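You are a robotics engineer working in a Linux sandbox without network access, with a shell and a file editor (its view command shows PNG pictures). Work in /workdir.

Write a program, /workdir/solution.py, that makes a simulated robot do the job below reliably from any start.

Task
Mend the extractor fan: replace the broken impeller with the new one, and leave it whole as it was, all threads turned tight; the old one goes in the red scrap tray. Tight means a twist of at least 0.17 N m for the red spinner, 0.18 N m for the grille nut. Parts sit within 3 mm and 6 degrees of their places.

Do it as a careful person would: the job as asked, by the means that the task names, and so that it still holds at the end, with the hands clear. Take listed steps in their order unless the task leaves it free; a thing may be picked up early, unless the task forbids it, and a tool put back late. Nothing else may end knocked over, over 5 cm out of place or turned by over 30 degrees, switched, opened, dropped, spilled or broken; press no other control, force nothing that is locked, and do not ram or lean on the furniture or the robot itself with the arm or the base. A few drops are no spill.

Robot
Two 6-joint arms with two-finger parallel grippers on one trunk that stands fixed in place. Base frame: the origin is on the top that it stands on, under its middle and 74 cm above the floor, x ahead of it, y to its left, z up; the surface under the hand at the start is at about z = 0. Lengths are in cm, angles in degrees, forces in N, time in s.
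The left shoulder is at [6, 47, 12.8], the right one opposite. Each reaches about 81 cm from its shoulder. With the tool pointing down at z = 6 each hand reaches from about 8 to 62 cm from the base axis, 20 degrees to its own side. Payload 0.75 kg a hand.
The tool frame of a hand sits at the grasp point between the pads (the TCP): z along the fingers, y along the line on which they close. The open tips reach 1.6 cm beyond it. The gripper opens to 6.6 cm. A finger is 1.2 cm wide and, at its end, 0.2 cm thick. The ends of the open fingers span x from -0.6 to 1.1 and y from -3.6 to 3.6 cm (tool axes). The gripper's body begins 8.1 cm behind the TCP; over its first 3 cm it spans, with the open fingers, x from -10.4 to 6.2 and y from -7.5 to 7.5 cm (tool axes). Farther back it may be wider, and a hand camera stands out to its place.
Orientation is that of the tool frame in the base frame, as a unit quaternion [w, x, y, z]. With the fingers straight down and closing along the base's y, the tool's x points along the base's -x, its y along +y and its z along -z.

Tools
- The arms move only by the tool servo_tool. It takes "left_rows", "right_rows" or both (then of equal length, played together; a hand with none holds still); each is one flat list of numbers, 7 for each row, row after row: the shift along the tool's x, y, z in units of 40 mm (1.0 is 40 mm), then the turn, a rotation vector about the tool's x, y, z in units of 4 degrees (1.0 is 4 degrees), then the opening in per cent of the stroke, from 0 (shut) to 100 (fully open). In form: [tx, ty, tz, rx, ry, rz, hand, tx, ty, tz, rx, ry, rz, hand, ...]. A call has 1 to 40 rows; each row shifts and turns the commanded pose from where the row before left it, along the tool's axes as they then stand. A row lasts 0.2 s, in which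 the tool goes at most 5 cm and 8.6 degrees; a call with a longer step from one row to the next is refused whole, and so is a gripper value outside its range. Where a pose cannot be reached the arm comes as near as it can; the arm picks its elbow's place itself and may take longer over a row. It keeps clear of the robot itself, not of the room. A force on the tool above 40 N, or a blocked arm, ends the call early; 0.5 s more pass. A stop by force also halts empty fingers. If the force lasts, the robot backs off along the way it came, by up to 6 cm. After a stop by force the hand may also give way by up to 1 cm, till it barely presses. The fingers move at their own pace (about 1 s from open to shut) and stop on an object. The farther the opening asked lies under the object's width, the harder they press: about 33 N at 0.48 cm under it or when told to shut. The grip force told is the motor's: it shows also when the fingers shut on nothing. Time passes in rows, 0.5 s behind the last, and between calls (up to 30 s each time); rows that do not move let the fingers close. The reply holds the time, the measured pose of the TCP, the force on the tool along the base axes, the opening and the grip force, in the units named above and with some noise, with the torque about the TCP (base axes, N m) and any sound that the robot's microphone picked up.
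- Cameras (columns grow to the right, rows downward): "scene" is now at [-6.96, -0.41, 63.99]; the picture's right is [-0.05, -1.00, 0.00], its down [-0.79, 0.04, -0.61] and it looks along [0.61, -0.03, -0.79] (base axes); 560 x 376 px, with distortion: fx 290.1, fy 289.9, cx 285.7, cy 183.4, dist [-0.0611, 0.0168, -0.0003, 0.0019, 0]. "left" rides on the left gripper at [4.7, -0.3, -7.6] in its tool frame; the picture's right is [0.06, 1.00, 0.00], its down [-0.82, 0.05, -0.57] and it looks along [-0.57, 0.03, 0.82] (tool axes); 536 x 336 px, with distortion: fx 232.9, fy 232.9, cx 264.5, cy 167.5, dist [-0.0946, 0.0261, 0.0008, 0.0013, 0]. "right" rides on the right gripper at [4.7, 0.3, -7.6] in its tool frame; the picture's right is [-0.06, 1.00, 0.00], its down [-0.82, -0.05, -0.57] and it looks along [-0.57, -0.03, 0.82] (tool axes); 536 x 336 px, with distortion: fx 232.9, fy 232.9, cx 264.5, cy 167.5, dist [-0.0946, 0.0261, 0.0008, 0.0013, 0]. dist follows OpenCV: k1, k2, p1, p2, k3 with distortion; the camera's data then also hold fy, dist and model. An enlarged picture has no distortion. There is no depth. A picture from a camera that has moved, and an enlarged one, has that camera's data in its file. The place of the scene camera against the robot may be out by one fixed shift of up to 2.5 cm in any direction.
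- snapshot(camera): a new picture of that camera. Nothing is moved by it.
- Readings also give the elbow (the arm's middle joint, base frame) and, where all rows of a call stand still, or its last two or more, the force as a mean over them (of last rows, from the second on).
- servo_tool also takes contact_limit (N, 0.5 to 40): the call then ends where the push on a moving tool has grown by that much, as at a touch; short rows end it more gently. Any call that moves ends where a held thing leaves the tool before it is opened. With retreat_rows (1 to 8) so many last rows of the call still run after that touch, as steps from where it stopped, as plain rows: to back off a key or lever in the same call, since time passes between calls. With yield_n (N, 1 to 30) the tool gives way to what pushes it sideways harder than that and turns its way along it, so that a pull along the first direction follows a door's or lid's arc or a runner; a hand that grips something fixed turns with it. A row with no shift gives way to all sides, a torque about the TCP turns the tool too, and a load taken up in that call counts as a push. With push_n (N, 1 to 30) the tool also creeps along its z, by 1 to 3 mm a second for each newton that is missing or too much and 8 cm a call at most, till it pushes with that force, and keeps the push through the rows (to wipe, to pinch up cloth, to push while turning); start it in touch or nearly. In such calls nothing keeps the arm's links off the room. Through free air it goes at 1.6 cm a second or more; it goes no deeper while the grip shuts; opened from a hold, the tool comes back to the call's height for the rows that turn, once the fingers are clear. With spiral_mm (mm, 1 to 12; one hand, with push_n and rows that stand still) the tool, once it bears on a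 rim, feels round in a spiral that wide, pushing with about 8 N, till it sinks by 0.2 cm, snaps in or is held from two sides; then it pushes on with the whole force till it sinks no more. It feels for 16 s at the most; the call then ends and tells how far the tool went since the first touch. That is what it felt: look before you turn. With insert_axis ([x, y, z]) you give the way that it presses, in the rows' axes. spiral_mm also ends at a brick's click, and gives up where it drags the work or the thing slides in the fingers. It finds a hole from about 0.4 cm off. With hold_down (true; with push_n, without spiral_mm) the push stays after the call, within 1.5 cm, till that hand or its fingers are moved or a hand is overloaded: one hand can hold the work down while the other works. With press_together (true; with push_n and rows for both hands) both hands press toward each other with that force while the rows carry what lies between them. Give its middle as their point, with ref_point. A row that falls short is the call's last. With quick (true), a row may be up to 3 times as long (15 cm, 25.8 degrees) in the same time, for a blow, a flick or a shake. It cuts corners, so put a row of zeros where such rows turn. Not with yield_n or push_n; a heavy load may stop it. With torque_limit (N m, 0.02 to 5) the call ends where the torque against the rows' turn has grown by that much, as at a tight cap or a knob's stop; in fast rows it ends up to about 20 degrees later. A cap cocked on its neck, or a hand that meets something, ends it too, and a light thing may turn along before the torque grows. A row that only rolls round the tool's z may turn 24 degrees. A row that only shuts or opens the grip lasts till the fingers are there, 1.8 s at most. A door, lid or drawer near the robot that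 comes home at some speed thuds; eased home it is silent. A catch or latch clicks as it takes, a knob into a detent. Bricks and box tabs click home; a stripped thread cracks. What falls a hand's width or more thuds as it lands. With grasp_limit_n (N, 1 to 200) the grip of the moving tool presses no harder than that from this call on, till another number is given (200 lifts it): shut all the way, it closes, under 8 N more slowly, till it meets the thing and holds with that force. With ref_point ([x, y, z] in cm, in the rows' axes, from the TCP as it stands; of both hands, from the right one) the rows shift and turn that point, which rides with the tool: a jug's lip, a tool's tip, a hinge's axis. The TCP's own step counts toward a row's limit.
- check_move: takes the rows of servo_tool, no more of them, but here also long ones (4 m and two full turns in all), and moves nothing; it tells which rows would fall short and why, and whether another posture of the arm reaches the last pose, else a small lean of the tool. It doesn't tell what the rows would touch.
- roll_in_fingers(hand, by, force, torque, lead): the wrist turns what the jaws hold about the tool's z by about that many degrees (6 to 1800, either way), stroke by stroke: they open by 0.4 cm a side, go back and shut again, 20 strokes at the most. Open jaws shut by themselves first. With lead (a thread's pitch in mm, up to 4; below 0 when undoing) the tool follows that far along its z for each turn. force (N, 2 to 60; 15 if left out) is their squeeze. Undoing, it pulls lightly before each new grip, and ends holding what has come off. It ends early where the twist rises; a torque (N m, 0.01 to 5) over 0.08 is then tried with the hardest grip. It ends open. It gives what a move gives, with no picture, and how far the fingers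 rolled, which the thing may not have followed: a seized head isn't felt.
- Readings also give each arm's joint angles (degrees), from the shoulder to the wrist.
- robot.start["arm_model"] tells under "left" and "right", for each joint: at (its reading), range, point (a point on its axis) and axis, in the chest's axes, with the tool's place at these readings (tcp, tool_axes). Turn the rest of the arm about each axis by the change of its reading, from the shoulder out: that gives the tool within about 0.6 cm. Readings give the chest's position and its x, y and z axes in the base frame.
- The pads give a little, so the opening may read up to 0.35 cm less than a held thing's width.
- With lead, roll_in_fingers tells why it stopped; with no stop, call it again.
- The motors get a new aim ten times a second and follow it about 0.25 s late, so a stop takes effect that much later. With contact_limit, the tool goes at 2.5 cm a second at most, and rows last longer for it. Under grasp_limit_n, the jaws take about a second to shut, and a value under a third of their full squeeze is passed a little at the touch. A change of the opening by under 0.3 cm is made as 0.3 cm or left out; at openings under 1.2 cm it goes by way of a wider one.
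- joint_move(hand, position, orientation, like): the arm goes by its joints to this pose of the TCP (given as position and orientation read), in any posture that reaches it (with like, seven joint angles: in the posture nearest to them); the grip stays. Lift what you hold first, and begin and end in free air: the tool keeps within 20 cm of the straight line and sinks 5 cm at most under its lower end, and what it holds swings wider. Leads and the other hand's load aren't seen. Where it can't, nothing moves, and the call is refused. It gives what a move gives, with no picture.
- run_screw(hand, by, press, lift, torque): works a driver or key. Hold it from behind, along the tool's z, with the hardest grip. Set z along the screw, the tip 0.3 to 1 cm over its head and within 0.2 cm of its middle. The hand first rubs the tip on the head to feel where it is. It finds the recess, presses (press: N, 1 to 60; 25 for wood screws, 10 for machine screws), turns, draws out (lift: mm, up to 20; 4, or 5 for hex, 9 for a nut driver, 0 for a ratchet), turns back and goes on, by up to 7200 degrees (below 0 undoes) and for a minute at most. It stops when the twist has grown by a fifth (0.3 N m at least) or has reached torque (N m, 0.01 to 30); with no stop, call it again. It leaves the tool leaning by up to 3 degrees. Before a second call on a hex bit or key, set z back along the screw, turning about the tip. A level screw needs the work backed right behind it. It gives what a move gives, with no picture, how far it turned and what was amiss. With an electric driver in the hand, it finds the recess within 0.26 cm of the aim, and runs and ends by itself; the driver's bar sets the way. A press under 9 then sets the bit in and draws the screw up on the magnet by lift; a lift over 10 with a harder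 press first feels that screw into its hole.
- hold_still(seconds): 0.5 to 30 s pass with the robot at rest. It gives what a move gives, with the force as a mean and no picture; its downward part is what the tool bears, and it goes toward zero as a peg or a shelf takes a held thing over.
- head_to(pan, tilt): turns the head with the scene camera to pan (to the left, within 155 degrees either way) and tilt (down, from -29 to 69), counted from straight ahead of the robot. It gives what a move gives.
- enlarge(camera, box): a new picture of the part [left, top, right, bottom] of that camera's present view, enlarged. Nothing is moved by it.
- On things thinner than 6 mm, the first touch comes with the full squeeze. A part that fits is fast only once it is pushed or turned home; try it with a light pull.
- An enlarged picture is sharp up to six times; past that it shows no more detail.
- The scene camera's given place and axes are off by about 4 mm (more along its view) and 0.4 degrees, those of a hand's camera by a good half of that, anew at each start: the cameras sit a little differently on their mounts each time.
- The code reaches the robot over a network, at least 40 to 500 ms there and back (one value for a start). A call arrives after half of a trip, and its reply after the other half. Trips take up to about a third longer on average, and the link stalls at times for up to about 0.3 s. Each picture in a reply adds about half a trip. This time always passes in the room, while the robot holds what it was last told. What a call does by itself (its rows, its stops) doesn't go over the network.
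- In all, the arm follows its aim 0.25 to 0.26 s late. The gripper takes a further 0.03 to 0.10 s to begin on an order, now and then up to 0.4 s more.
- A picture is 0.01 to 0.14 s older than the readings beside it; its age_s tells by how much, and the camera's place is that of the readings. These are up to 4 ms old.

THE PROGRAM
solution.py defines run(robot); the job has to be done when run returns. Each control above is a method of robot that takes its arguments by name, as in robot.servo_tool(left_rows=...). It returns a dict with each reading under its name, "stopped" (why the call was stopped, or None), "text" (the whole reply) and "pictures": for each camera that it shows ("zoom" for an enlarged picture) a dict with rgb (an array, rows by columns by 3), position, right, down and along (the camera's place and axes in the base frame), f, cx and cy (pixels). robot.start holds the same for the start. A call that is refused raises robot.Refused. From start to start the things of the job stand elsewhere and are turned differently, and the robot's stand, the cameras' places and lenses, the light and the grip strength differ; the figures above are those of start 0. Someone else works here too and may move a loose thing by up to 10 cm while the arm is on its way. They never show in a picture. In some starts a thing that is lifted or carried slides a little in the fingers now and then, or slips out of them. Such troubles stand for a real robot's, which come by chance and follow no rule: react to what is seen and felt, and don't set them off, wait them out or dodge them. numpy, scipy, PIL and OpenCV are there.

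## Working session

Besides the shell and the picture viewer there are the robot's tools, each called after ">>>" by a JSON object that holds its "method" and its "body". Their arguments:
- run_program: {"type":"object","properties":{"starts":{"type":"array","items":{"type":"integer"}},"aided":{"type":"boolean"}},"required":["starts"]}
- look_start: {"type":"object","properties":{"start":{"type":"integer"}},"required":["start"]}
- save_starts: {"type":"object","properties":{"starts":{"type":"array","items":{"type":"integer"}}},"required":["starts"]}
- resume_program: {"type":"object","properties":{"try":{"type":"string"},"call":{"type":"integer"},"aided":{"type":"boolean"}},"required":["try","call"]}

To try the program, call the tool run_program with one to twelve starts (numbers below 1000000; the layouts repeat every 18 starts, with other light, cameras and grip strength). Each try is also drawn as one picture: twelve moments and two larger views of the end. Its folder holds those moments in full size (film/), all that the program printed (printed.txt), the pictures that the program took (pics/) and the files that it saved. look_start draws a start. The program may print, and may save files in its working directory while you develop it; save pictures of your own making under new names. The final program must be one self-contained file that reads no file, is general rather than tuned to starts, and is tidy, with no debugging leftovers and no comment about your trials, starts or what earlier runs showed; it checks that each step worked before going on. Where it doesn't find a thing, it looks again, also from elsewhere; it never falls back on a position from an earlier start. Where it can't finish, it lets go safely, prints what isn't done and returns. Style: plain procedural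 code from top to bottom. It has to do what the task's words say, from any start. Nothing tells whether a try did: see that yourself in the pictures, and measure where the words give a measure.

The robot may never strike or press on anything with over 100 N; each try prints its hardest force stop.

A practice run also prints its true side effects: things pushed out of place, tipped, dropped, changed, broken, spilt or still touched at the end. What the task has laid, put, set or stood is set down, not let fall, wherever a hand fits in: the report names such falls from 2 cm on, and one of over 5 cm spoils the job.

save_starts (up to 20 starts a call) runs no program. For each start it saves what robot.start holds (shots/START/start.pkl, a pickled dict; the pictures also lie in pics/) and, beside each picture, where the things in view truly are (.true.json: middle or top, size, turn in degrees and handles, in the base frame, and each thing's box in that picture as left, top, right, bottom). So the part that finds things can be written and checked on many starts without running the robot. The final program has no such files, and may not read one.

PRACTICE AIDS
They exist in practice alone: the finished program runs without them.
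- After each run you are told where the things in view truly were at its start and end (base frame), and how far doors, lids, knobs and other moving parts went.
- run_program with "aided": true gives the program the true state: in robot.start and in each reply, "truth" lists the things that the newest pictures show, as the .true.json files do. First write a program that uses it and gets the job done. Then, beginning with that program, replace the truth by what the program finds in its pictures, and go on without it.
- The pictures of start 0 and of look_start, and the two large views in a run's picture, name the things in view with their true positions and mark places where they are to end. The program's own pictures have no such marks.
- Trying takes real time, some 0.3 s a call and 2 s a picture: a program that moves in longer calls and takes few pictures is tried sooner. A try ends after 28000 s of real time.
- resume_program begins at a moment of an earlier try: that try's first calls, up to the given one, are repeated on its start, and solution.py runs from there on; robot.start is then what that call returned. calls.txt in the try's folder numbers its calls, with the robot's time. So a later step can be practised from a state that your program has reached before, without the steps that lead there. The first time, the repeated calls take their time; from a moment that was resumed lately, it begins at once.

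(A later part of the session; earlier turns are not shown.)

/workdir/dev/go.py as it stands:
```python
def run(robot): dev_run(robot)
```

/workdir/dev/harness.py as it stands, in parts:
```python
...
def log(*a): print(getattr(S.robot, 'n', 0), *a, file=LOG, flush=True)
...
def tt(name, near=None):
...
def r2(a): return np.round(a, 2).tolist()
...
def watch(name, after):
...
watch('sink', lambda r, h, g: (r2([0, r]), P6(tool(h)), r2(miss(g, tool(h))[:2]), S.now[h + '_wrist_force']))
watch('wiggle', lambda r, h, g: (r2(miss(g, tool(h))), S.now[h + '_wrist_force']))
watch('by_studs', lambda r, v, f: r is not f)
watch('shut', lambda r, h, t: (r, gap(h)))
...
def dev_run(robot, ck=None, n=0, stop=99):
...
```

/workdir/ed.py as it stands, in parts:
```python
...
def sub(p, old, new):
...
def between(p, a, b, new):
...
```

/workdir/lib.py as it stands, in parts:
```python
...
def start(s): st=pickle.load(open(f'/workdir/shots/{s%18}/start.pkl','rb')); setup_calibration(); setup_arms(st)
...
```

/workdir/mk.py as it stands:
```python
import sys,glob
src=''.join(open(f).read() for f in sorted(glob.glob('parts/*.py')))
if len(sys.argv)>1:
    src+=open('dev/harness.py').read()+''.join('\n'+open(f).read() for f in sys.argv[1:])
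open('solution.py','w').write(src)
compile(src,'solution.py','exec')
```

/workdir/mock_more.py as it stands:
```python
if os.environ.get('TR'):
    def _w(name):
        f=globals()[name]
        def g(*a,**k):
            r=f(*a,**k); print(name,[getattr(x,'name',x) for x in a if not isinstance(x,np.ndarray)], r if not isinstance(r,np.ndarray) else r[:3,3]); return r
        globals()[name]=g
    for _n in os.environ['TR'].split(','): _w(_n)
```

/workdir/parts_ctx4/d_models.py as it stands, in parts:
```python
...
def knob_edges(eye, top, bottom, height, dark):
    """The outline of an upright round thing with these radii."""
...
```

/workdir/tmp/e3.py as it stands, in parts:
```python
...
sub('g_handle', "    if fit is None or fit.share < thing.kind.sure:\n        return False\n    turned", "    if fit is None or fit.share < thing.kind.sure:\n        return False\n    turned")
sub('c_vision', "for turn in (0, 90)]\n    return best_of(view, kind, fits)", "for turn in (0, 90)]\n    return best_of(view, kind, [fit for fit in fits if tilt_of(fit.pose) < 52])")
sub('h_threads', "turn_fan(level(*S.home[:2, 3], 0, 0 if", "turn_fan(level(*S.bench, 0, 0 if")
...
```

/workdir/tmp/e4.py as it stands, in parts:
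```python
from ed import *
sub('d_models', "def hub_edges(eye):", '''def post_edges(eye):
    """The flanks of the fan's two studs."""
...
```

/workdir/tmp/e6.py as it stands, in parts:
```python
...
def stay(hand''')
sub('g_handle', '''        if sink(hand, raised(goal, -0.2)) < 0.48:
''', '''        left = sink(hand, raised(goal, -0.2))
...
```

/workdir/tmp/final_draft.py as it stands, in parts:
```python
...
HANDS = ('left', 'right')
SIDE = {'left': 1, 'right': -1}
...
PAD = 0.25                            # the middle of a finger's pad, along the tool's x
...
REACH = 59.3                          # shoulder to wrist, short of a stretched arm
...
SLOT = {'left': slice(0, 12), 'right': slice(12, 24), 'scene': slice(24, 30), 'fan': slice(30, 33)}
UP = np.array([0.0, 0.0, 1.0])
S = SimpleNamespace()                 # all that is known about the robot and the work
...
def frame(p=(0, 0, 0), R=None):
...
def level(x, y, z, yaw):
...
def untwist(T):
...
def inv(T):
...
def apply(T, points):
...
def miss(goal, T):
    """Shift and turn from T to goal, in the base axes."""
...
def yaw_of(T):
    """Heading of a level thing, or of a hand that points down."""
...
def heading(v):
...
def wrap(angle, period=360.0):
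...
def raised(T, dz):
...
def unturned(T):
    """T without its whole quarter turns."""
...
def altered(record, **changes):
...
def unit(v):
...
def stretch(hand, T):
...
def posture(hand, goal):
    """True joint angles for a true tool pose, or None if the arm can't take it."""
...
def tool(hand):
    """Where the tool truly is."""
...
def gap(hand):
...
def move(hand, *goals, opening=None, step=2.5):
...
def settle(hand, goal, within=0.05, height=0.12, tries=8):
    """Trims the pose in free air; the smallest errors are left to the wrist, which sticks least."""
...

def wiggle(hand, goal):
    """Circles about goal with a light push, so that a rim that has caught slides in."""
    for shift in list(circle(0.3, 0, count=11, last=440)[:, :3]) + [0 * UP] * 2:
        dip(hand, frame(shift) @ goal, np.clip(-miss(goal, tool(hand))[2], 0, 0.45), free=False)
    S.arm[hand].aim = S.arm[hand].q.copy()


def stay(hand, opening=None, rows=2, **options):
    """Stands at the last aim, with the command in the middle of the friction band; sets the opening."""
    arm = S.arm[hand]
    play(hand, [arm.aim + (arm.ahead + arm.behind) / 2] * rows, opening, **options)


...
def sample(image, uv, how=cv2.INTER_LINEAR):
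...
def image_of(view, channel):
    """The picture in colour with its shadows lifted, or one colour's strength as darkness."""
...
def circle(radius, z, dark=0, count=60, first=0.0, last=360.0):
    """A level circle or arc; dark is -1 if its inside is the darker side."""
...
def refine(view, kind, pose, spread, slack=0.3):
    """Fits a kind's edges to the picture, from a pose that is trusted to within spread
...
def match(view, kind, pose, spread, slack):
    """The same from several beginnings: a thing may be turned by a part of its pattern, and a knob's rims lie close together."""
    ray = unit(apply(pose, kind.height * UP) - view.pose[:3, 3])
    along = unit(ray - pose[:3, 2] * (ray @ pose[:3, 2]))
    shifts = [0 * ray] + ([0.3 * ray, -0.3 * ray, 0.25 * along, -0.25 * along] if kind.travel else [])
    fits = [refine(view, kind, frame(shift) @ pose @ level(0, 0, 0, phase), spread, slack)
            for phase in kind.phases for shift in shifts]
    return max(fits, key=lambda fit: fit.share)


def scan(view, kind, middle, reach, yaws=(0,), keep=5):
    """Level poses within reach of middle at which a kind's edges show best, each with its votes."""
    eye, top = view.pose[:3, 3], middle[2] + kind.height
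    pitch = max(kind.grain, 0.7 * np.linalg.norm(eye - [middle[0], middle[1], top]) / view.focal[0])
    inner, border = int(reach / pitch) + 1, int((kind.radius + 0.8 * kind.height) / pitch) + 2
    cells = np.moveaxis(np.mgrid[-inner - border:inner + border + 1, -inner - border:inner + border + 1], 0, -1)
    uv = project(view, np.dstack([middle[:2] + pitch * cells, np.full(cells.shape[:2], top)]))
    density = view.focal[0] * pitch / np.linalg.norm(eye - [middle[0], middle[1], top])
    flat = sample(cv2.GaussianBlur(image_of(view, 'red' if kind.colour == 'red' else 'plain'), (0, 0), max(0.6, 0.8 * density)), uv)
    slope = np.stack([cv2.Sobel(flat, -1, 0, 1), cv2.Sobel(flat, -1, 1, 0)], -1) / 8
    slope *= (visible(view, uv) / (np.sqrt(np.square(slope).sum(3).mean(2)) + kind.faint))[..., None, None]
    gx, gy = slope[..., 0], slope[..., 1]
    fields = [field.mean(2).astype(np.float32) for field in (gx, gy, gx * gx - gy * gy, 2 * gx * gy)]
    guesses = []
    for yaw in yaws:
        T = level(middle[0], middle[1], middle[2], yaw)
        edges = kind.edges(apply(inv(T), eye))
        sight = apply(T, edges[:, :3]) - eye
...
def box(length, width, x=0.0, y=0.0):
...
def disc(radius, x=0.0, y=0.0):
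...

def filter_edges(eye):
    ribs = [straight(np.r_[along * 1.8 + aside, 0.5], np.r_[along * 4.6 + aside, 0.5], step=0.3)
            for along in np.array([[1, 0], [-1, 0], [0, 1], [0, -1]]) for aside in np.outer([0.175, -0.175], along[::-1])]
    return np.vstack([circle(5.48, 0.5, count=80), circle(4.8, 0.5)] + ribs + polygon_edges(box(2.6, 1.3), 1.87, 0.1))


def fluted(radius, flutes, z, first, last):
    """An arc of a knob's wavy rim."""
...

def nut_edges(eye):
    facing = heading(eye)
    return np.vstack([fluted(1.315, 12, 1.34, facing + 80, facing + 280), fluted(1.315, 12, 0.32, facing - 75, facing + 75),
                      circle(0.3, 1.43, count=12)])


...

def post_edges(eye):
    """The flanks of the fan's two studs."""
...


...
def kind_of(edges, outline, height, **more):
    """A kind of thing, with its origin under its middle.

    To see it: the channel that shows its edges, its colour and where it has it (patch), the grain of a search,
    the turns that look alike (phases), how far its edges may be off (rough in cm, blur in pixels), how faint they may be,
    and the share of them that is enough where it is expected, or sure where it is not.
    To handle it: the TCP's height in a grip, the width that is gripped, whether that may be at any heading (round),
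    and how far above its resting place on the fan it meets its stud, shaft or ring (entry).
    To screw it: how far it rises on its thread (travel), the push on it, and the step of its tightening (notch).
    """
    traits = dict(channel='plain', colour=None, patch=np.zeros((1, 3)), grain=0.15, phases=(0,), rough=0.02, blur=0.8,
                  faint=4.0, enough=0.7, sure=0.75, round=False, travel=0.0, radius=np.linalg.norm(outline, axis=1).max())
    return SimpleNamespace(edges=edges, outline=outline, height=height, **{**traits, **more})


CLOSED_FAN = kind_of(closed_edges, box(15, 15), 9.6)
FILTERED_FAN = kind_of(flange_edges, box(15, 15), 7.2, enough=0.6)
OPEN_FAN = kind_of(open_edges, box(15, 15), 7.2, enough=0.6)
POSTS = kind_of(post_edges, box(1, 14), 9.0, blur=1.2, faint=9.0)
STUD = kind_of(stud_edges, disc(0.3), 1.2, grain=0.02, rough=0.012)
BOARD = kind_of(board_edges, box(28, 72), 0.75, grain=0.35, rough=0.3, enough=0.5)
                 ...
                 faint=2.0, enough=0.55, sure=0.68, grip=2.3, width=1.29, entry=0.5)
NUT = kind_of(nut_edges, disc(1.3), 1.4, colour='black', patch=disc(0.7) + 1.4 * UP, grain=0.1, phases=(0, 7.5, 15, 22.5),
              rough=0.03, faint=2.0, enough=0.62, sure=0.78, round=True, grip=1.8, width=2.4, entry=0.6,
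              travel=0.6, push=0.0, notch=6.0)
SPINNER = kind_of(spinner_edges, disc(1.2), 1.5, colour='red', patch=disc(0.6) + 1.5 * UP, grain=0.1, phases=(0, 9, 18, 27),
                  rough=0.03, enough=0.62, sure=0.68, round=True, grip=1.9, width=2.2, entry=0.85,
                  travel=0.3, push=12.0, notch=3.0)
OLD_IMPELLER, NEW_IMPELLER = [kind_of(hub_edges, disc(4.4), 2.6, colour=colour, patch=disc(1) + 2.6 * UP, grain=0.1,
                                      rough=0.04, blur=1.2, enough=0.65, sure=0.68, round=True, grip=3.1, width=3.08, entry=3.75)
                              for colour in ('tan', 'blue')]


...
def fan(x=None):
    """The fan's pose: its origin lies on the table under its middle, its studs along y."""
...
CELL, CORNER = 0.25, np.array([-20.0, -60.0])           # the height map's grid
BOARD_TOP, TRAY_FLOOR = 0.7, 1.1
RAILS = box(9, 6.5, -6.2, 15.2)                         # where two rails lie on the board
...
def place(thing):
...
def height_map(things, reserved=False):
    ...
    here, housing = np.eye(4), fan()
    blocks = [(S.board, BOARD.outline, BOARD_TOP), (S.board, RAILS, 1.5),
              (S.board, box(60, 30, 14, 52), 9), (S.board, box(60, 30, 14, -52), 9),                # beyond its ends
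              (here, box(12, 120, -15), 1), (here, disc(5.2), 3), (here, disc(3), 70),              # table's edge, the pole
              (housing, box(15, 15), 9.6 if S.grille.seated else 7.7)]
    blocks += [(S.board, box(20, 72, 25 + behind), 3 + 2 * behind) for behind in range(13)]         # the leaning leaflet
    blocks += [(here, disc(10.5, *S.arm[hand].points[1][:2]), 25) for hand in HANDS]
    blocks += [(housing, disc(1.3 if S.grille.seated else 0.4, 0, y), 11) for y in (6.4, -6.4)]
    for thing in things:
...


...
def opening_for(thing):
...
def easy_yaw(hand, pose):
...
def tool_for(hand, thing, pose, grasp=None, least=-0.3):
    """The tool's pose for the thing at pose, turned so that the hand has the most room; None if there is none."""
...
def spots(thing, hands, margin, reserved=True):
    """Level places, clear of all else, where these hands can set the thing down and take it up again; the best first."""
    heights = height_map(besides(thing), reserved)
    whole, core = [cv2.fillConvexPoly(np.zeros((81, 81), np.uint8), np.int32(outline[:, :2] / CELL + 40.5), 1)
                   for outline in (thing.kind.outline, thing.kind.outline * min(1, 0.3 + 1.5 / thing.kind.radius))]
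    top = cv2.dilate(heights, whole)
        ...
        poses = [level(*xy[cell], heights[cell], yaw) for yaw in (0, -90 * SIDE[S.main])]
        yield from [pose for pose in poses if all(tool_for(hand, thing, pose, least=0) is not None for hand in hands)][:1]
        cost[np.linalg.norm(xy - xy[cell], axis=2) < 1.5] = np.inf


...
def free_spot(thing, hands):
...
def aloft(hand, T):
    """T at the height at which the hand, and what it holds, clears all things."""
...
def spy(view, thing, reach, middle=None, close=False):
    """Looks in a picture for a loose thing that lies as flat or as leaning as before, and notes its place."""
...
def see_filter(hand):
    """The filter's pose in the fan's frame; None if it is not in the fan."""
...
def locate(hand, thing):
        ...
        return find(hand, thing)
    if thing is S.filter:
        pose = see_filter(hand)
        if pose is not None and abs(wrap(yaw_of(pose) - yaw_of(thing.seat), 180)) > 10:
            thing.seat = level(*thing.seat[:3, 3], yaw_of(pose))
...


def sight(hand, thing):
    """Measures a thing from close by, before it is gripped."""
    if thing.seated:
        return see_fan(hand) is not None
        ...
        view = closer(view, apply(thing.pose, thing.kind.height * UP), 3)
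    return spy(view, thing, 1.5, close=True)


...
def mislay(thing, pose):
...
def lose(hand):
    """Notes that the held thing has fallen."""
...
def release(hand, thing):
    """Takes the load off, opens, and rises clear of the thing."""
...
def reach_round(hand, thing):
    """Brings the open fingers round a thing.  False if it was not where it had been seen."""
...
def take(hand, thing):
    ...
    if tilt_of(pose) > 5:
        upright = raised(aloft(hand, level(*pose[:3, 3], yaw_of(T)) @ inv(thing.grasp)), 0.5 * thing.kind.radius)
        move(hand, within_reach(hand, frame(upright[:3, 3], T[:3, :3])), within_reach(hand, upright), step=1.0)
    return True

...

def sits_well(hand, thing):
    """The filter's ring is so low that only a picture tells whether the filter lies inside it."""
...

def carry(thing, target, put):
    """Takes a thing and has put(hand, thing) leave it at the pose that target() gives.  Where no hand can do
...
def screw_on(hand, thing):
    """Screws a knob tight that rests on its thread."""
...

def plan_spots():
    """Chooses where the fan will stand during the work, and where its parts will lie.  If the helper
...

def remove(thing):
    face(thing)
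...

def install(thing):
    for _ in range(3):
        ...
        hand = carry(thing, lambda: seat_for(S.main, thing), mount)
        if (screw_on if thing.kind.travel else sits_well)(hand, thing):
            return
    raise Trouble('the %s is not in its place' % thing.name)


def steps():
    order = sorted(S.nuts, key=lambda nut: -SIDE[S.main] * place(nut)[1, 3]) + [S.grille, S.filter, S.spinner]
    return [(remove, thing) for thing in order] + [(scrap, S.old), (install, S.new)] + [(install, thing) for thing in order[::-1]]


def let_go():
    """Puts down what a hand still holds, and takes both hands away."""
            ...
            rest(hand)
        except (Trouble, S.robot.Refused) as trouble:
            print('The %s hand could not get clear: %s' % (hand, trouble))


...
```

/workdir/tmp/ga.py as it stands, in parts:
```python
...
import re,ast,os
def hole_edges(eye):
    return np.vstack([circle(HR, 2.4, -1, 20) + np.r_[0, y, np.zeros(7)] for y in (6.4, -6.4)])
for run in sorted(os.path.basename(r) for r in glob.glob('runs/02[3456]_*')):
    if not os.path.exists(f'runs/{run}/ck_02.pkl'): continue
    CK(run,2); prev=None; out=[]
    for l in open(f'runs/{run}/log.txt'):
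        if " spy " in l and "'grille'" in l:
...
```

```bash
cd /workdir && cp -r parts parts_ctx9 && cat ed.py && cat > tmp/e91.py <<'E'
from ed import *
# the filter is bedded in after it has been let go
between('b_arm', 'def wiggle(hand, goal):', 'def stay(', '')
sub('g_handle', '''        if thing is S.filter:
            wiggle(hand, raised(goal, -0.2))
''', '')
between('g_handle', 'def sits_well(hand, thing):', 'def carry(', '''def nudge(hand, thing):
    """Draws the filter by its tab a little to all sides, so that a rim that has caught on the ring drops in."""
    middle = raised(tool_for(hand, thing, place(thing)), 0.3)
    for turn in (np.copysign(90, wrap(yaw_of(middle) - easy_yaw(hand, middle))), 0):
        stay(hand, 4.4, 4)
        for aside in (0.17, -0.17, 0):
            goal = middle @ level(0, 0, 0, turn) @ frame((-PAD, aside, 0))
            move(hand, goal)
            settle(hand, goal, 0.06, 0.15, 3)
            stay(hand, 0, 6)
            stay(hand, gap(hand) + 1.4, 4)
    release(hand, thing)


def bed_in(hand, thing):
    """The filter's ring is so low that only a picture tells whether the filter lies inside it."""
    if reach_round(hand, thing):
        nudge(hand, thing)
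    pose = see_filter(hand)
    if pose is not None:
        error = untwist(unturned(inv(thing.seat) @ pose))
        if np.linalg.norm(error[:2]) < 0.27 and abs(error[5]) < 4.5:
            return True
    mislay(thing, place(thing))
    return False


''')
sub('i_run', '''        if (screw_on if thing.kind.travel else sits_well)(hand, thing):
            return
''', '''        if screw_on(hand, thing) if thing.kind.travel else thing is not S.filter or bed_in(hand, thing):
            return
''')
E
echo
```

```text
def _p(p): return p if '/' in p else '/workdir/parts/'+p+('' if p.endswith('.py') else '.py')
def sub(p, old, new):
    p=_p(p); s=open(p).read(); assert s.count(old)==1, (p, old[:60], s.count(old)); open(p,'w').write(s.replace(old,new))
def between(p, a, b, new):
    p=_p(p); s=open(p).read(); i=s.index(a); j=s.index(b,i+1) if b else len(s); open(p,'w').write(s[:i]+new+s[j:])
```

```bash
cd /workdir && cat > tmp/e91.py <<'E'
from ed import *
between('b_arm', 'def wiggle(hand, goal):', 'def stay(', '')
sub('g_handle', '''        if thing is S.filter:
            wiggle(hand, raised(goal, -0.2))
''', '')
between('g_handle', 'def sits_well(hand, thing):', 'def carry(', '''def nudge(hand, thing):
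    """Draws the filter by its tab a little to all sides, so that a rim that has caught on the ring drops in."""
    middle = raised(tool_for(hand, thing, place(thing)), 0.4)
    for turn in (np.copysign(90, wrap(yaw_of(middle) - easy_yaw(hand, middle))), 0):
        move(hand, middle, opening=4.4)
        for aside in (0.17, -0.17, 0):
            goal = middle @ level(0, 0, 0, turn) @ frame((-PAD, aside, 0))
            move(hand, goal)
            settle(hand, goal, 0.06, 0.15, 3)
            stay(hand, 0, 6)
            stay(hand, gap(hand) + 1.4, 4)
    release(hand, thing)


def bed_in(hand, thing):
    """The filter's ring is so low that only a picture tells whether the filter lies inside it."""
    if reach_round(hand, thing):
        nudge(hand, thing)
    pose = see_filter(hand)
    if pose is not None:
        error = untwist(unturned(inv(thing.seat) @ pose))
        if np.linalg.norm(error[:2]) < 0.27 and abs(error[5]) < 4.5:
            return True
    mislay(thing, place(thing))
    return False


''')
sub('i_run', '''def install(thing):''', '''def fasten(hand, thing):
    if thing is S.filter:
        return bed_in(hand, thing)
    return not thing.kind.travel or screw_on(hand, thing)


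def install(thing):''')
sub('i_run', '''        if (screw_on if thing.kind.travel else sits_well)(hand, thing):
''', '''        if fasten(hand, thing):
''')
# the grille's holes
sub('d_models', '''def filter_edges(eye):''', '''def hole_edges(eye):
    """The grille's two holes."""
    return np.vstack([circle(0.38, 2.4, -1, 20) + np.r_[0, y, np.zeros(7)] for y in (6.4, -6.4)])


def filter_edges(eye):''')
sub('d_models', '''STUD = kind_of(''', '''HOLES = kind_of(hole_edges, box(1, 14), 2.4, rough=0.04, enough=0.3)
STUD = kind_of(''')
sub('g_handle', '''    """Measures a thing from close by, before it is gripped."""
''', '''    """Measures a thing from close by, before it is gripped.  Of the grille, only the holes tell slot from slot."""
''')
sub('g_handle', '''    return spy(view, thing, 1.5, close=True)
''', '''    if not spy(view, thing, 1.5, close=True):
        return False
    return thing is not S.grille or refine(view, HOLES, thing.pose, (0.1,) * 5 + (1,), 0.2).share > HOLES.enough
''')
# long lines
sub('c_vision', '''    """The same from several beginnings: a thing may be turned by a part of its pattern, and a knob's rims lie close together."""
''', '''    """The same from several beginnings: a thing may be turned by a part of its pattern,
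    and a knob's rims lie close together."""
''')
sub('c_vision', '''    flat = sample(cv2.GaussianBlur(image_of(view, 'red' if kind.colour == 'red' else 'plain'), (0, 0), max(0.6, 0.8 * density)), uv)
''', '''    image = image_of(view, 'red' if kind.colour == 'red' else 'plain')
    flat = sample(cv2.GaussianBlur(image, (0, 0), max(0.6, 0.8 * density)), uv)
''')
sub('d_models', '''            for along in np.array([[1, 0], [-1, 0], [0, 1], [0, -1]]) for aside in np.outer([0.175, -0.175], along[::-1])]
''', '''            for along in np.array([[1, 0], [-1, 0], [0, 1], [0, -1]])
            for aside in np.outer([0.175, -0.175], along[::-1])]
''')
between('d_models', 'def nut_edges(eye):', 'def post_edges', '''def knob_edges(eye, radius, flutes, top, bottom):
    """A knob's upper rim on its far side, and its lower rim on its near side."""
    facing = heading(eye)
    return [fluted(radius, flutes, top, facing + 80, facing + 280),
            fluted(radius, flutes, bottom, facing - 75, facing + 75)]


def nut_edges(eye):
    return np.vstack(knob_edges(eye, 1.315, 12, 1.34, 0.32) + [circle(0.3, 1.43, count=12)])


def spinner_edges(eye):
    return np.vstack(knob_edges(eye, 1.22, 10, 1.27, 0.08) + [circle(1.035, 1.53, count=24)])


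def stud_edges(eye):
    facing = heading(eye)
    return np.vstack([circle(0.195, 1.2, count=40), circle(0.29, 1.1, count=12, first=facing + 100, last=facing + 260)])


''')
between('d_models', '    To see it: the channel', 'CLOSED_FAN =', '''    To see it: the channel that shows its edges, its colour and where it has it (patch), the grain of a search,
    the turns that look alike (phases), how far its edges may be off (rough in cm, blur in pixels), how faint they
    may be, and the share of them that is enough where it is expected, or sure where it is not.
    To handle it: the TCP's height in a grip, the width that is gripped, whether that may be at any heading (round),
    and how far above its resting place on the fan it meets its stud, shaft or ring (entry).
    To screw it: how far it rises on its thread (travel), the push on it, and the step of its tightening (notch).
    """
    traits = dict(channel='plain', colour=None, patch=np.zeros((1, 3)), grain=0.15, phases=(0,), rough=0.02, blur=0.8,
                  faint=4.0, enough=0.7, sure=0.75, round=False, travel=0.0)
    return SimpleNamespace(edges=edges, outline=outline, height=height, radius=np.linalg.norm(outline, axis=1).max(),
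                           **{**traits, **more})


''')
between('d_models', 'NUT = kind_of(', None, '''NUT = kind_of(nut_edges, disc(1.3), 1.4, colour='black', patch=disc(0.7) + 1.4 * UP, grain=0.1,
              phases=(0, 7.5, 15, 22.5), rough=0.03, faint=2.0, enough=0.62, sure=0.78,
              round=True, grip=1.8, width=2.4, entry=0.6, travel=0.6, push=0.0, notch=6.0)
SPINNER = kind_of(spinner_edges, disc(1.2), 1.5, colour='red', patch=disc(0.6) + 1.5 * UP, grain=0.1,
                  phases=(0, 9, 18, 27), rough=0.03, enough=0.62, sure=0.68,
                  round=True, grip=1.9, width=2.2, entry=0.85, travel=0.3, push=12.0, notch=3.0)
OLD_IMPELLER = kind_of(hub_edges, disc(4.4), 2.6, colour='tan', patch=disc(1) + 2.6 * UP, grain=0.1,
                       rough=0.04, blur=1.2, enough=0.65, sure=0.68, round=True, grip=3.1, width=3.08, entry=3.75)
NEW_IMPELLER = altered(OLD_IMPELLER, colour='blue')
''')
between('f_map', '    blocks = [(S.board, BOARD.outline', '    blocks += [(here, disc(10.5', '''    blocks = [(S.board, BOARD.outline, BOARD_TOP), (S.board, RAILS, 1.5),
              (S.board, box(60, 30, 14, 52), 9), (S.board, box(60, 30, 14, -52), 9),            # beyond its ends
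              (here, box(12, 120, -15), 1),                                                     # the table's edge
              (here, disc(5.2), 3), (here, disc(3), 70),                                        # the head's pole
              (housing, box(15, 15), 9.6 if S.grille.seated else 7.7)]
    blocks += [(S.board, box(20, 72, 25 + behind), 3 + 2 * behind) for behind in range(13)]     # the leaning leaflet
''')
sub('f_map', '''    whole, core = [cv2.fillConvexPoly(np.zeros((81, 81), np.uint8), np.int32(outline[:, :2] / CELL + 40.5), 1)
''', '''    whole, core = [cv2.fillConvexPoly(np.zeros((81, 81), np.uint8), np.int32(outline[:, :2] / CELL + 40.5), 1)
''')
sub('f_map', '''    """Level places, clear of all else, where these hands can set the thing down and take it up again; the best first."""
''', '''    """Level, free places where these hands can set the thing down and take it up again; the best first."""
''')
sub('f_map', '''        yield from [pose for pose in poses if all(tool_for(hand, thing, pose, least=0) is not None for hand in hands)][:1]
''', '''        handy = [pose for pose in poses if all(tool_for(hand, thing, pose, least=0) is not None for hand in hands)]
        yield from handy[:1]
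''')
sub('g_handle', '''        upright = raised(aloft(hand, level(*pose[:3, 3], yaw_of(T)) @ inv(thing.grasp)), 0.5 * thing.kind.radius)
''', '''        upright = raised(aloft(hand, level(*pose[:3, 3], yaw_of(T)) @ inv(thing.grasp)), thing.kind.radius / 2)
''')
between('i_run', 'def plan_spots():', 'def remove(', '''def workable():
    """Whether the impellers can get to and from the fan: the helper reaches into it,
    or it stands clear of the rails and leaves room between the arms for handing them over."""
    at = fan()[:3, 3]
    if np.linalg.norm((at - S.arm[S.helper].points[1])[:2]) < 54:
        return True
    from_rails = -cv2.pointPolygonTest(np.float32(RAILS[:, :2]), tuple(apply(inv(S.board), at)[:2]), True)
    return from_rails > 6 and next(spots(S.old, HANDS, 1.75), None) is not None


def plan_spots():
    """Chooses where the fan will stand during the work, and where its parts will lie."""
    home = S.x[SLOT['fan']].copy()
    S.bench = home[:2]
    for shift in (0, 1.5, 3, 4.5):
        S.x[SLOT['fan']] = home[0], home[1] + shift * SIDE[S.main], 0
        if workable():
            S.bench = fan()[:2, 3]
            break
    S.x[SLOT['fan']] = *S.bench, 0
    S.old.spot = next(spots(S.old, HANDS, 0.4), None)
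    for thing in S.parts[2:]:
        thing.spot = free_spot(thing, [S.main])
    S.x[SLOT['fan']] = home


''')
between('i_run', 'def steps():', None, '''def steps():
    """Outermost part first, and back in the reverse order."""
    covers = sorted(S.nuts, key=lambda nut: -SIDE[S.main] * place(nut)[1, 3]) + [S.grille, S.filter, S.spinner]
    return ([(remove, thing) for thing in covers] + [(scrap, S.old), (install, S.new)]
            + [(install, thing) for thing in reversed(covers)])
''')
sub('z_main', '''        except (Trouble, S.robot.Refused) as trouble:
            print('Mishap: %s' % trouble)
''', '''        except (Trouble, S.robot.Refused, np.linalg.LinAlgError, cv2.error) as trouble:
            print('Mishap: %s' % trouble)
''')
sub('dev/harness.py', '''watch('wiggle', lambda r, h, g: (r2(miss(g, tool(h))), S.now[h + '_wrist_force']))
''', '''watch('nudge', lambda r, h, t: (tt('filter'), tt('housing')))
''')
E
python3 -c "import sys; sys.path.insert(0,'.'); exec(open('tmp/e91.py').read())" && awk 'length>120{print FILENAME": "FNR": "length}' parts/*.py; python3 mk.py dev/go.py; grep -n "wiggle\|sits_well" -r parts mock.py mock_more.py; sed -n 1,200p mock.py
```

```text
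parts/g_handle.py: 214: 121
"""offline kinematic mock: python3 mock.py 0 1 2 ..."""
import sys, json, traceback, glob, pickle
exec(''.join(open(f).read() for f in sorted(glob.glob('/workdir/parts/*.py'))))
np.set_printoptions(suppress=True, linewidth=200, precision=1)
NS = SimpleNamespace
class Refused(Exception): pass
def stack():
    f = sys._getframe(3); out = []
    while f and f.f_code.co_name not in ('one', 'run'): out.append(f.f_code.co_name); f = f.f_back
    return '<'.join(o for o in out if o not in ('follow', 'move', 'play'))
HULL = np.vstack([np.mgrid[x0:x1:5j, -y:y:7j, z0:z1:3j].reshape(3, -1).T for x0, x1, y, z0, z1 in ((-3, 3, 7.5, -11, -8), (-10.4, -3, 2.3, -13, -8), (3, 6.2, 2.3, -10, -6.8), (-3.5, 3.5, 3.5, -22, -11))])
class Mock:
    Refused = Refused
    def __init__(s, st): s.start = st; s.t = 0; s.n = 0; s.worst = {}; s.tq = 0; s.wound = 0
    def init(s):
        s.q = {h: S.arm[h].q.copy() for h in HANDS}; s.c = {h: S.arm[h].q.copy() for h in HANDS}; s.g = {h: 6.6 for h in HANDS}
    def low(s, key, v, at=''):
        if v < s.worst.get(key, (99,))[0]: s.worst[key] = (round(float(v), 1), stack() + str(at))
    def reply(s, stopped=None):
        r = dict(stopped=stopped, text='', clock=s.t)
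        for h in HANDS:
            T = forward(h, s.q[h])[0]; x, y, z, w = Rotation.from_matrix(T[:3, :3]).as_quat()
            r.update({h + '_position': T[:3, 3], h + '_orientation': [w, x, y, z], h + '_joint angles': np.insert(s.q[h], 2, 0), h + '_finger_gap': s.g[h], h + '_moment': [0, 0, s.tq], h + '_wrist_force': [0, 0, 0]})
        return r
    def head_to(s, **k): return s.reply()
    def servo_tool(s, **k):
        if not hasattr(s, 'q'): s.init()
        h = 'left' if 'left_rows' in k else 'right'; rows = np.reshape(k[h + '_rows'], (-1, 7)); s.n += 1; s.t += 0.9
        T = forward(h, s.c[h])[0]; hm = height_map(besides(None)) if hasattr(S, 'parts') and (len(rows) > 2 or 'contact_limit' in k) and np.abs(rows[:, :3]).max() > 0.02 else None
        for r in rows:
            s.t += 0.2
            if np.linalg.norm(r[:3]) * 4 > 5 or np.linalg.norm(r[3:6]) * 4 > (24 if np.abs(r[:5]).max() < 1e-4 else 8.6): raise Refused('step')
            T = T @ twist(4 * r[:6]); q = inverse(h, T, s.c[h])
            if q is None or np.any(q < S.arm[h].limits[:, 0]) or np.any(q > S.arm[h].limits[:, 1]): raise Exception('OUT OF REACH %s %s %s' % (h, T[:3, 3], q))
            s.c[h] = q; s.q[h] = np.clip(s.q[h], q - STICTION, q + STICTION)
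            U = forward(h, s.q[h] + offsets(h))[0]; s.low('j5', abs(q[4]))
            want = r[6] * 6.6 / 100
            near = [t for t in getattr(S, 'parts', []) if t is S.arm[h].held or np.linalg.norm(apply(place(t), t.kind.grip * UP) - U[:3, 3]) < 0.9]
            gripping = near and want < near[0].kind.width
            s.g[h] = near[0].kind.width if gripping else want
            s.tq = s.tq + 0.01 * abs(r[5]) * 4 if gripping else 0
            P = apply(U, HULL); s.low('pole', np.linalg.norm(P[:, :2], axis=1).min() - 2.5)
            O = apply(forward(OTHER[h], s.q[OTHER[h]] + offsets(OTHER[h]))[0], HULL); s.low('hands', np.linalg.norm(P[:, None] - O[None], axis=2).min())
            if hm is not None:
                d = P[:, 2] - hm[tuple(cells(P).T)]; s.low('body', d.min(), (h, P[d.argmin()], HULL[d.argmin()], fan()[:2, 3]))
                t = S.arm[h].held
                if t is not None and 'sink' not in stack() and 'take' not in stack() and 'settle' not in stack():
                    B = apply(U @ t.grasp, t.kind.outline); s.low('held', (B[:, 2] - hm[tuple(cells(B).T)]).min())
            if 'contact_limit' in k and hm is not None:
                t = S.arm[h].held
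                if t is not None and 'set_down' in stack():
                    p = (U @ t.grasp)[:3, 3]; floor = hm[tuple(cells(p))]
                    if p[2] < (1.1 if abs(floor - 2.9) < 0.01 else floor) + 0.08: s.c[h] = s.q[h].copy(); return s.reply('contact')
                if 'steady' in stack() and U[2, 3] < 10.75: s.c[h] = s.q[h].copy(); return s.reply('contact')
        return s.reply()
def one(n):
    st = pickle.load(open(f'/workdir/shots/{n}/start.pkl', 'rb')); vars(S).clear()
    T = json.load(open(glob.glob(f'/workdir/shots/{n}/pics/*scene.true.json')[0])); T = T if isinstance(T, list) else T.get('things', T.get('truth'))
    def g(name, z):
        o = [o for o in T if name in o['name'] and 'centre' in o][0]; return level(*o['centre'][:2], z, o['yaw'] + 90)
    G = globals(); rng = np.random.default_rng(n + int(SEED))
    def dummy(camera, *a): return NS(camera=camera, pose=frame((0, 0, 50)), hidden=None)
    def absorb_(view, fit, moved=True):
        if not S.x[0]:
            S.x[30:] = *fit.pose[:2, 3], yaw_of(fit.pose)
            for h in HANDS: S.x[SLOT[h]][:6] = rng.normal(size=6) * [1.2, .5, .5, 2, 2, 2]
    perfect = lambda pose: NS(pose=pose, share=1.0, seen=1.0)
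    G.update(look=dummy, view_past=dummy, closer=lambda v, *a: v, absorb_fan=absorb_, absorb_views=lambda v: 6, absorb_fingers=lambda *a: 1, fit_fan=lambda *a, **k: perfect(fan()),
             survey=lambda *a: (None, perfect(g('housing', 0))), coloured=lambda *a: True, surveyed=lambda k, z, y, **kw: g({id(BOARD): 'board', id(TRAY): 'scrap', id(NEW_IMPELLER): 'new imp'}[id(k)], z),
             spy=lambda *a, **k: True, match=lambda v, k, pose, *a: perfect(pose), refine=lambda v, k, pose, *a: perfect(pose), search=lambda v, k, mid, reach, yaws=(0,), *a, **kw: perfect(level(*mid, yaws[len(yaws) // 2])))
    G['press'] = lambda *a: True
    exec(open('/workdir/mock_more.py').read(), G)
    m = Mock(st)
    try:
        S.robot = m; setup_arms(m.start); get_ready()
        for step, thing in steps(): step(thing)
        turn_fan(S.home, .3, 2); [rest(h) for h in HANDS]; res = 'ok'
    except Exception as e: res = repr(e) + ' ' + '>'.join(f.name for f in traceback.extract_tb(e.__traceback__))
    return '%d %s calls %d t %d %s' % (n, res, m.n, m.t, ' '.join('%s=%s%s' % (k, v[0], '(%s)' % v[1] if v[0] < {'j5': 12, 'pole': 2, 'hands': 2.5, 'body': 0.7, 'held': 0.5}[k] else '') for k, v in m.worst.items()))
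import os
SEED = os.environ.get('SEED', 0)
if __name__ == '__main__':
    from multiprocessing import Pool
    for r in Pool(os.cpu_count()).imap(one, [int(a) for a in sys.argv[1:]] or range(18)): print(r)
```

```bash
cd /workdir && sed -n 214p parts/g_handle.py; python3 - <<'E'
import sys; sys.path.insert(0,'.')
from ed import *
s=open('parts/g_handle.py').read().split('\n')[213]
print(len(s))
E
OMP_NUM_THREADS=1 timeout 560 python3 mock.py | sed 's/held=0.[0-9]([^)]*)//' | cut -c1-200
```

```text
    """The tool's pose for gripping a thing, or None.  A loose one that lies awkwardly is taken with the hand leaning."""
121
0 ok calls 750 t 1689 pole=3.8 hands=3.7 j5=49.9 body=3.2 
1 ok calls 711 t 1624 pole=4.1 hands=3.7 j5=41.7 body=2.7 
2 ok calls 748 t 1691 pole=4.6 hands=3.7 j5=39.9 body=0.7 
3 ok calls 749 t 1695 j5=46.3 pole=4.7 hands=3.7 body=0.8 
4 ok calls 750 t 1690 pole=3.8 hands=3.7 j5=52.1 body=3.2 
5 ok calls 750 t 1691 j5=41.2 pole=6.3 hands=3.7 body=1.5 
6 ok calls 749 t 1694 j5=41.5 pole=5.5 hands=3.7 body=3.2 
7 ok calls 747 t 1694 j5=44.4 pole=5.0 hands=3.7 body=1.6 
8 ok calls 749 t 1693 pole=5.3 hands=3.7 j5=48.1 body=3.2 
9 ok calls 713 t 1618 pole=3.9 hands=3.6 j5=41.1 body=3.2 
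10 ok calls 749 t 1694 j5=44.0 pole=5.4 hands=3.7 body=2.8 
11 ok calls 750 t 1693 pole=5.6 hands=3.7 j5=44.1 body=3.2 
12 ok calls 755 t 1695 pole=3.6 hands=3.7 j5=48.4 body=2.7 
13 ok calls 713 t 1618 pole=3.7 hands=3.6 j5=40.8 body=2.7 
14 ok calls 713 t 1613 pole=3.1 hands=3.6 j5=41.3 body=0.8 
15 ok calls 714 t 1617 pole=4.3 hands=3.6 j5=42.4 body=2.8 
16 ok calls 735 t 1661 pole=7.8 hands=3.7 j5=40.3 body=1.5 
17 ok calls 750 t 1694 j5=47.5 pole=4.7 hands=3.7 body=2.8 
```

```bash
cd /workdir && python3 - <<'E'
import sys; sys.path.insert(0,'.')
from ed import *
sub('g_handle','''A loose one that lies awkwardly is taken with the hand leaning."""''','''The hand leans for a loose one that lies awkwardly."""''')
E
cat > dev/bed.py <<'E'
# rehearsal: the filter is put down off centre, and the grille is let go once near the fan
_over = over_seat
def over_seat(hand, thing):
    seat = _over(hand, thing)
    if seat is not None and thing is S.filter and OFF:
        d = OFF.pop(); log('OFFSET', r2(d)); seat = frame(d) @ seat
    return seat
_take = take
def take(hand, thing):
    ok = _take(hand, thing)
    if ok and S.k in PLAN and not thing.fallen:
        d = PLAN.pop(S.k)
        way = unit((thing.pose - fan())[:3, 3] * [1, 1, 0] + 1e-3)
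        T = tool(hand); T[:2, 3] = fan()[:2, 3] + d * way[:2]
        if posture(hand, aloft(hand, T)) is None or stretch(hand, aloft(hand, T)) > REACH - .5: PLAN[S.k] = d; return ok
        move(hand, aloft(hand, tool(hand)), aloft(hand, T))
        stay(hand, opening_for(thing), 4); log('INJECT', thing.name, d); lose(hand)
    return ok
def run(robot):
    global PLAN, OFF
    rng = np.random.default_rng(int(abs(robot.start['left_position'][0] * 1000 + robot.start['pictures']['scene']['f'] * 1e4)))
    a = rng.uniform(0, 6.28); OFF = [rng.uniform(0.2, 0.4) * np.array([np.cos(a), np.sin(a), 0])]
    PLAN = {9: round(float(rng.uniform(0, 16)), 1)}
    print(PLAN); dev_run(robot)
E
python3 mk.py dev/bed.py
```

```text
(no output)
```

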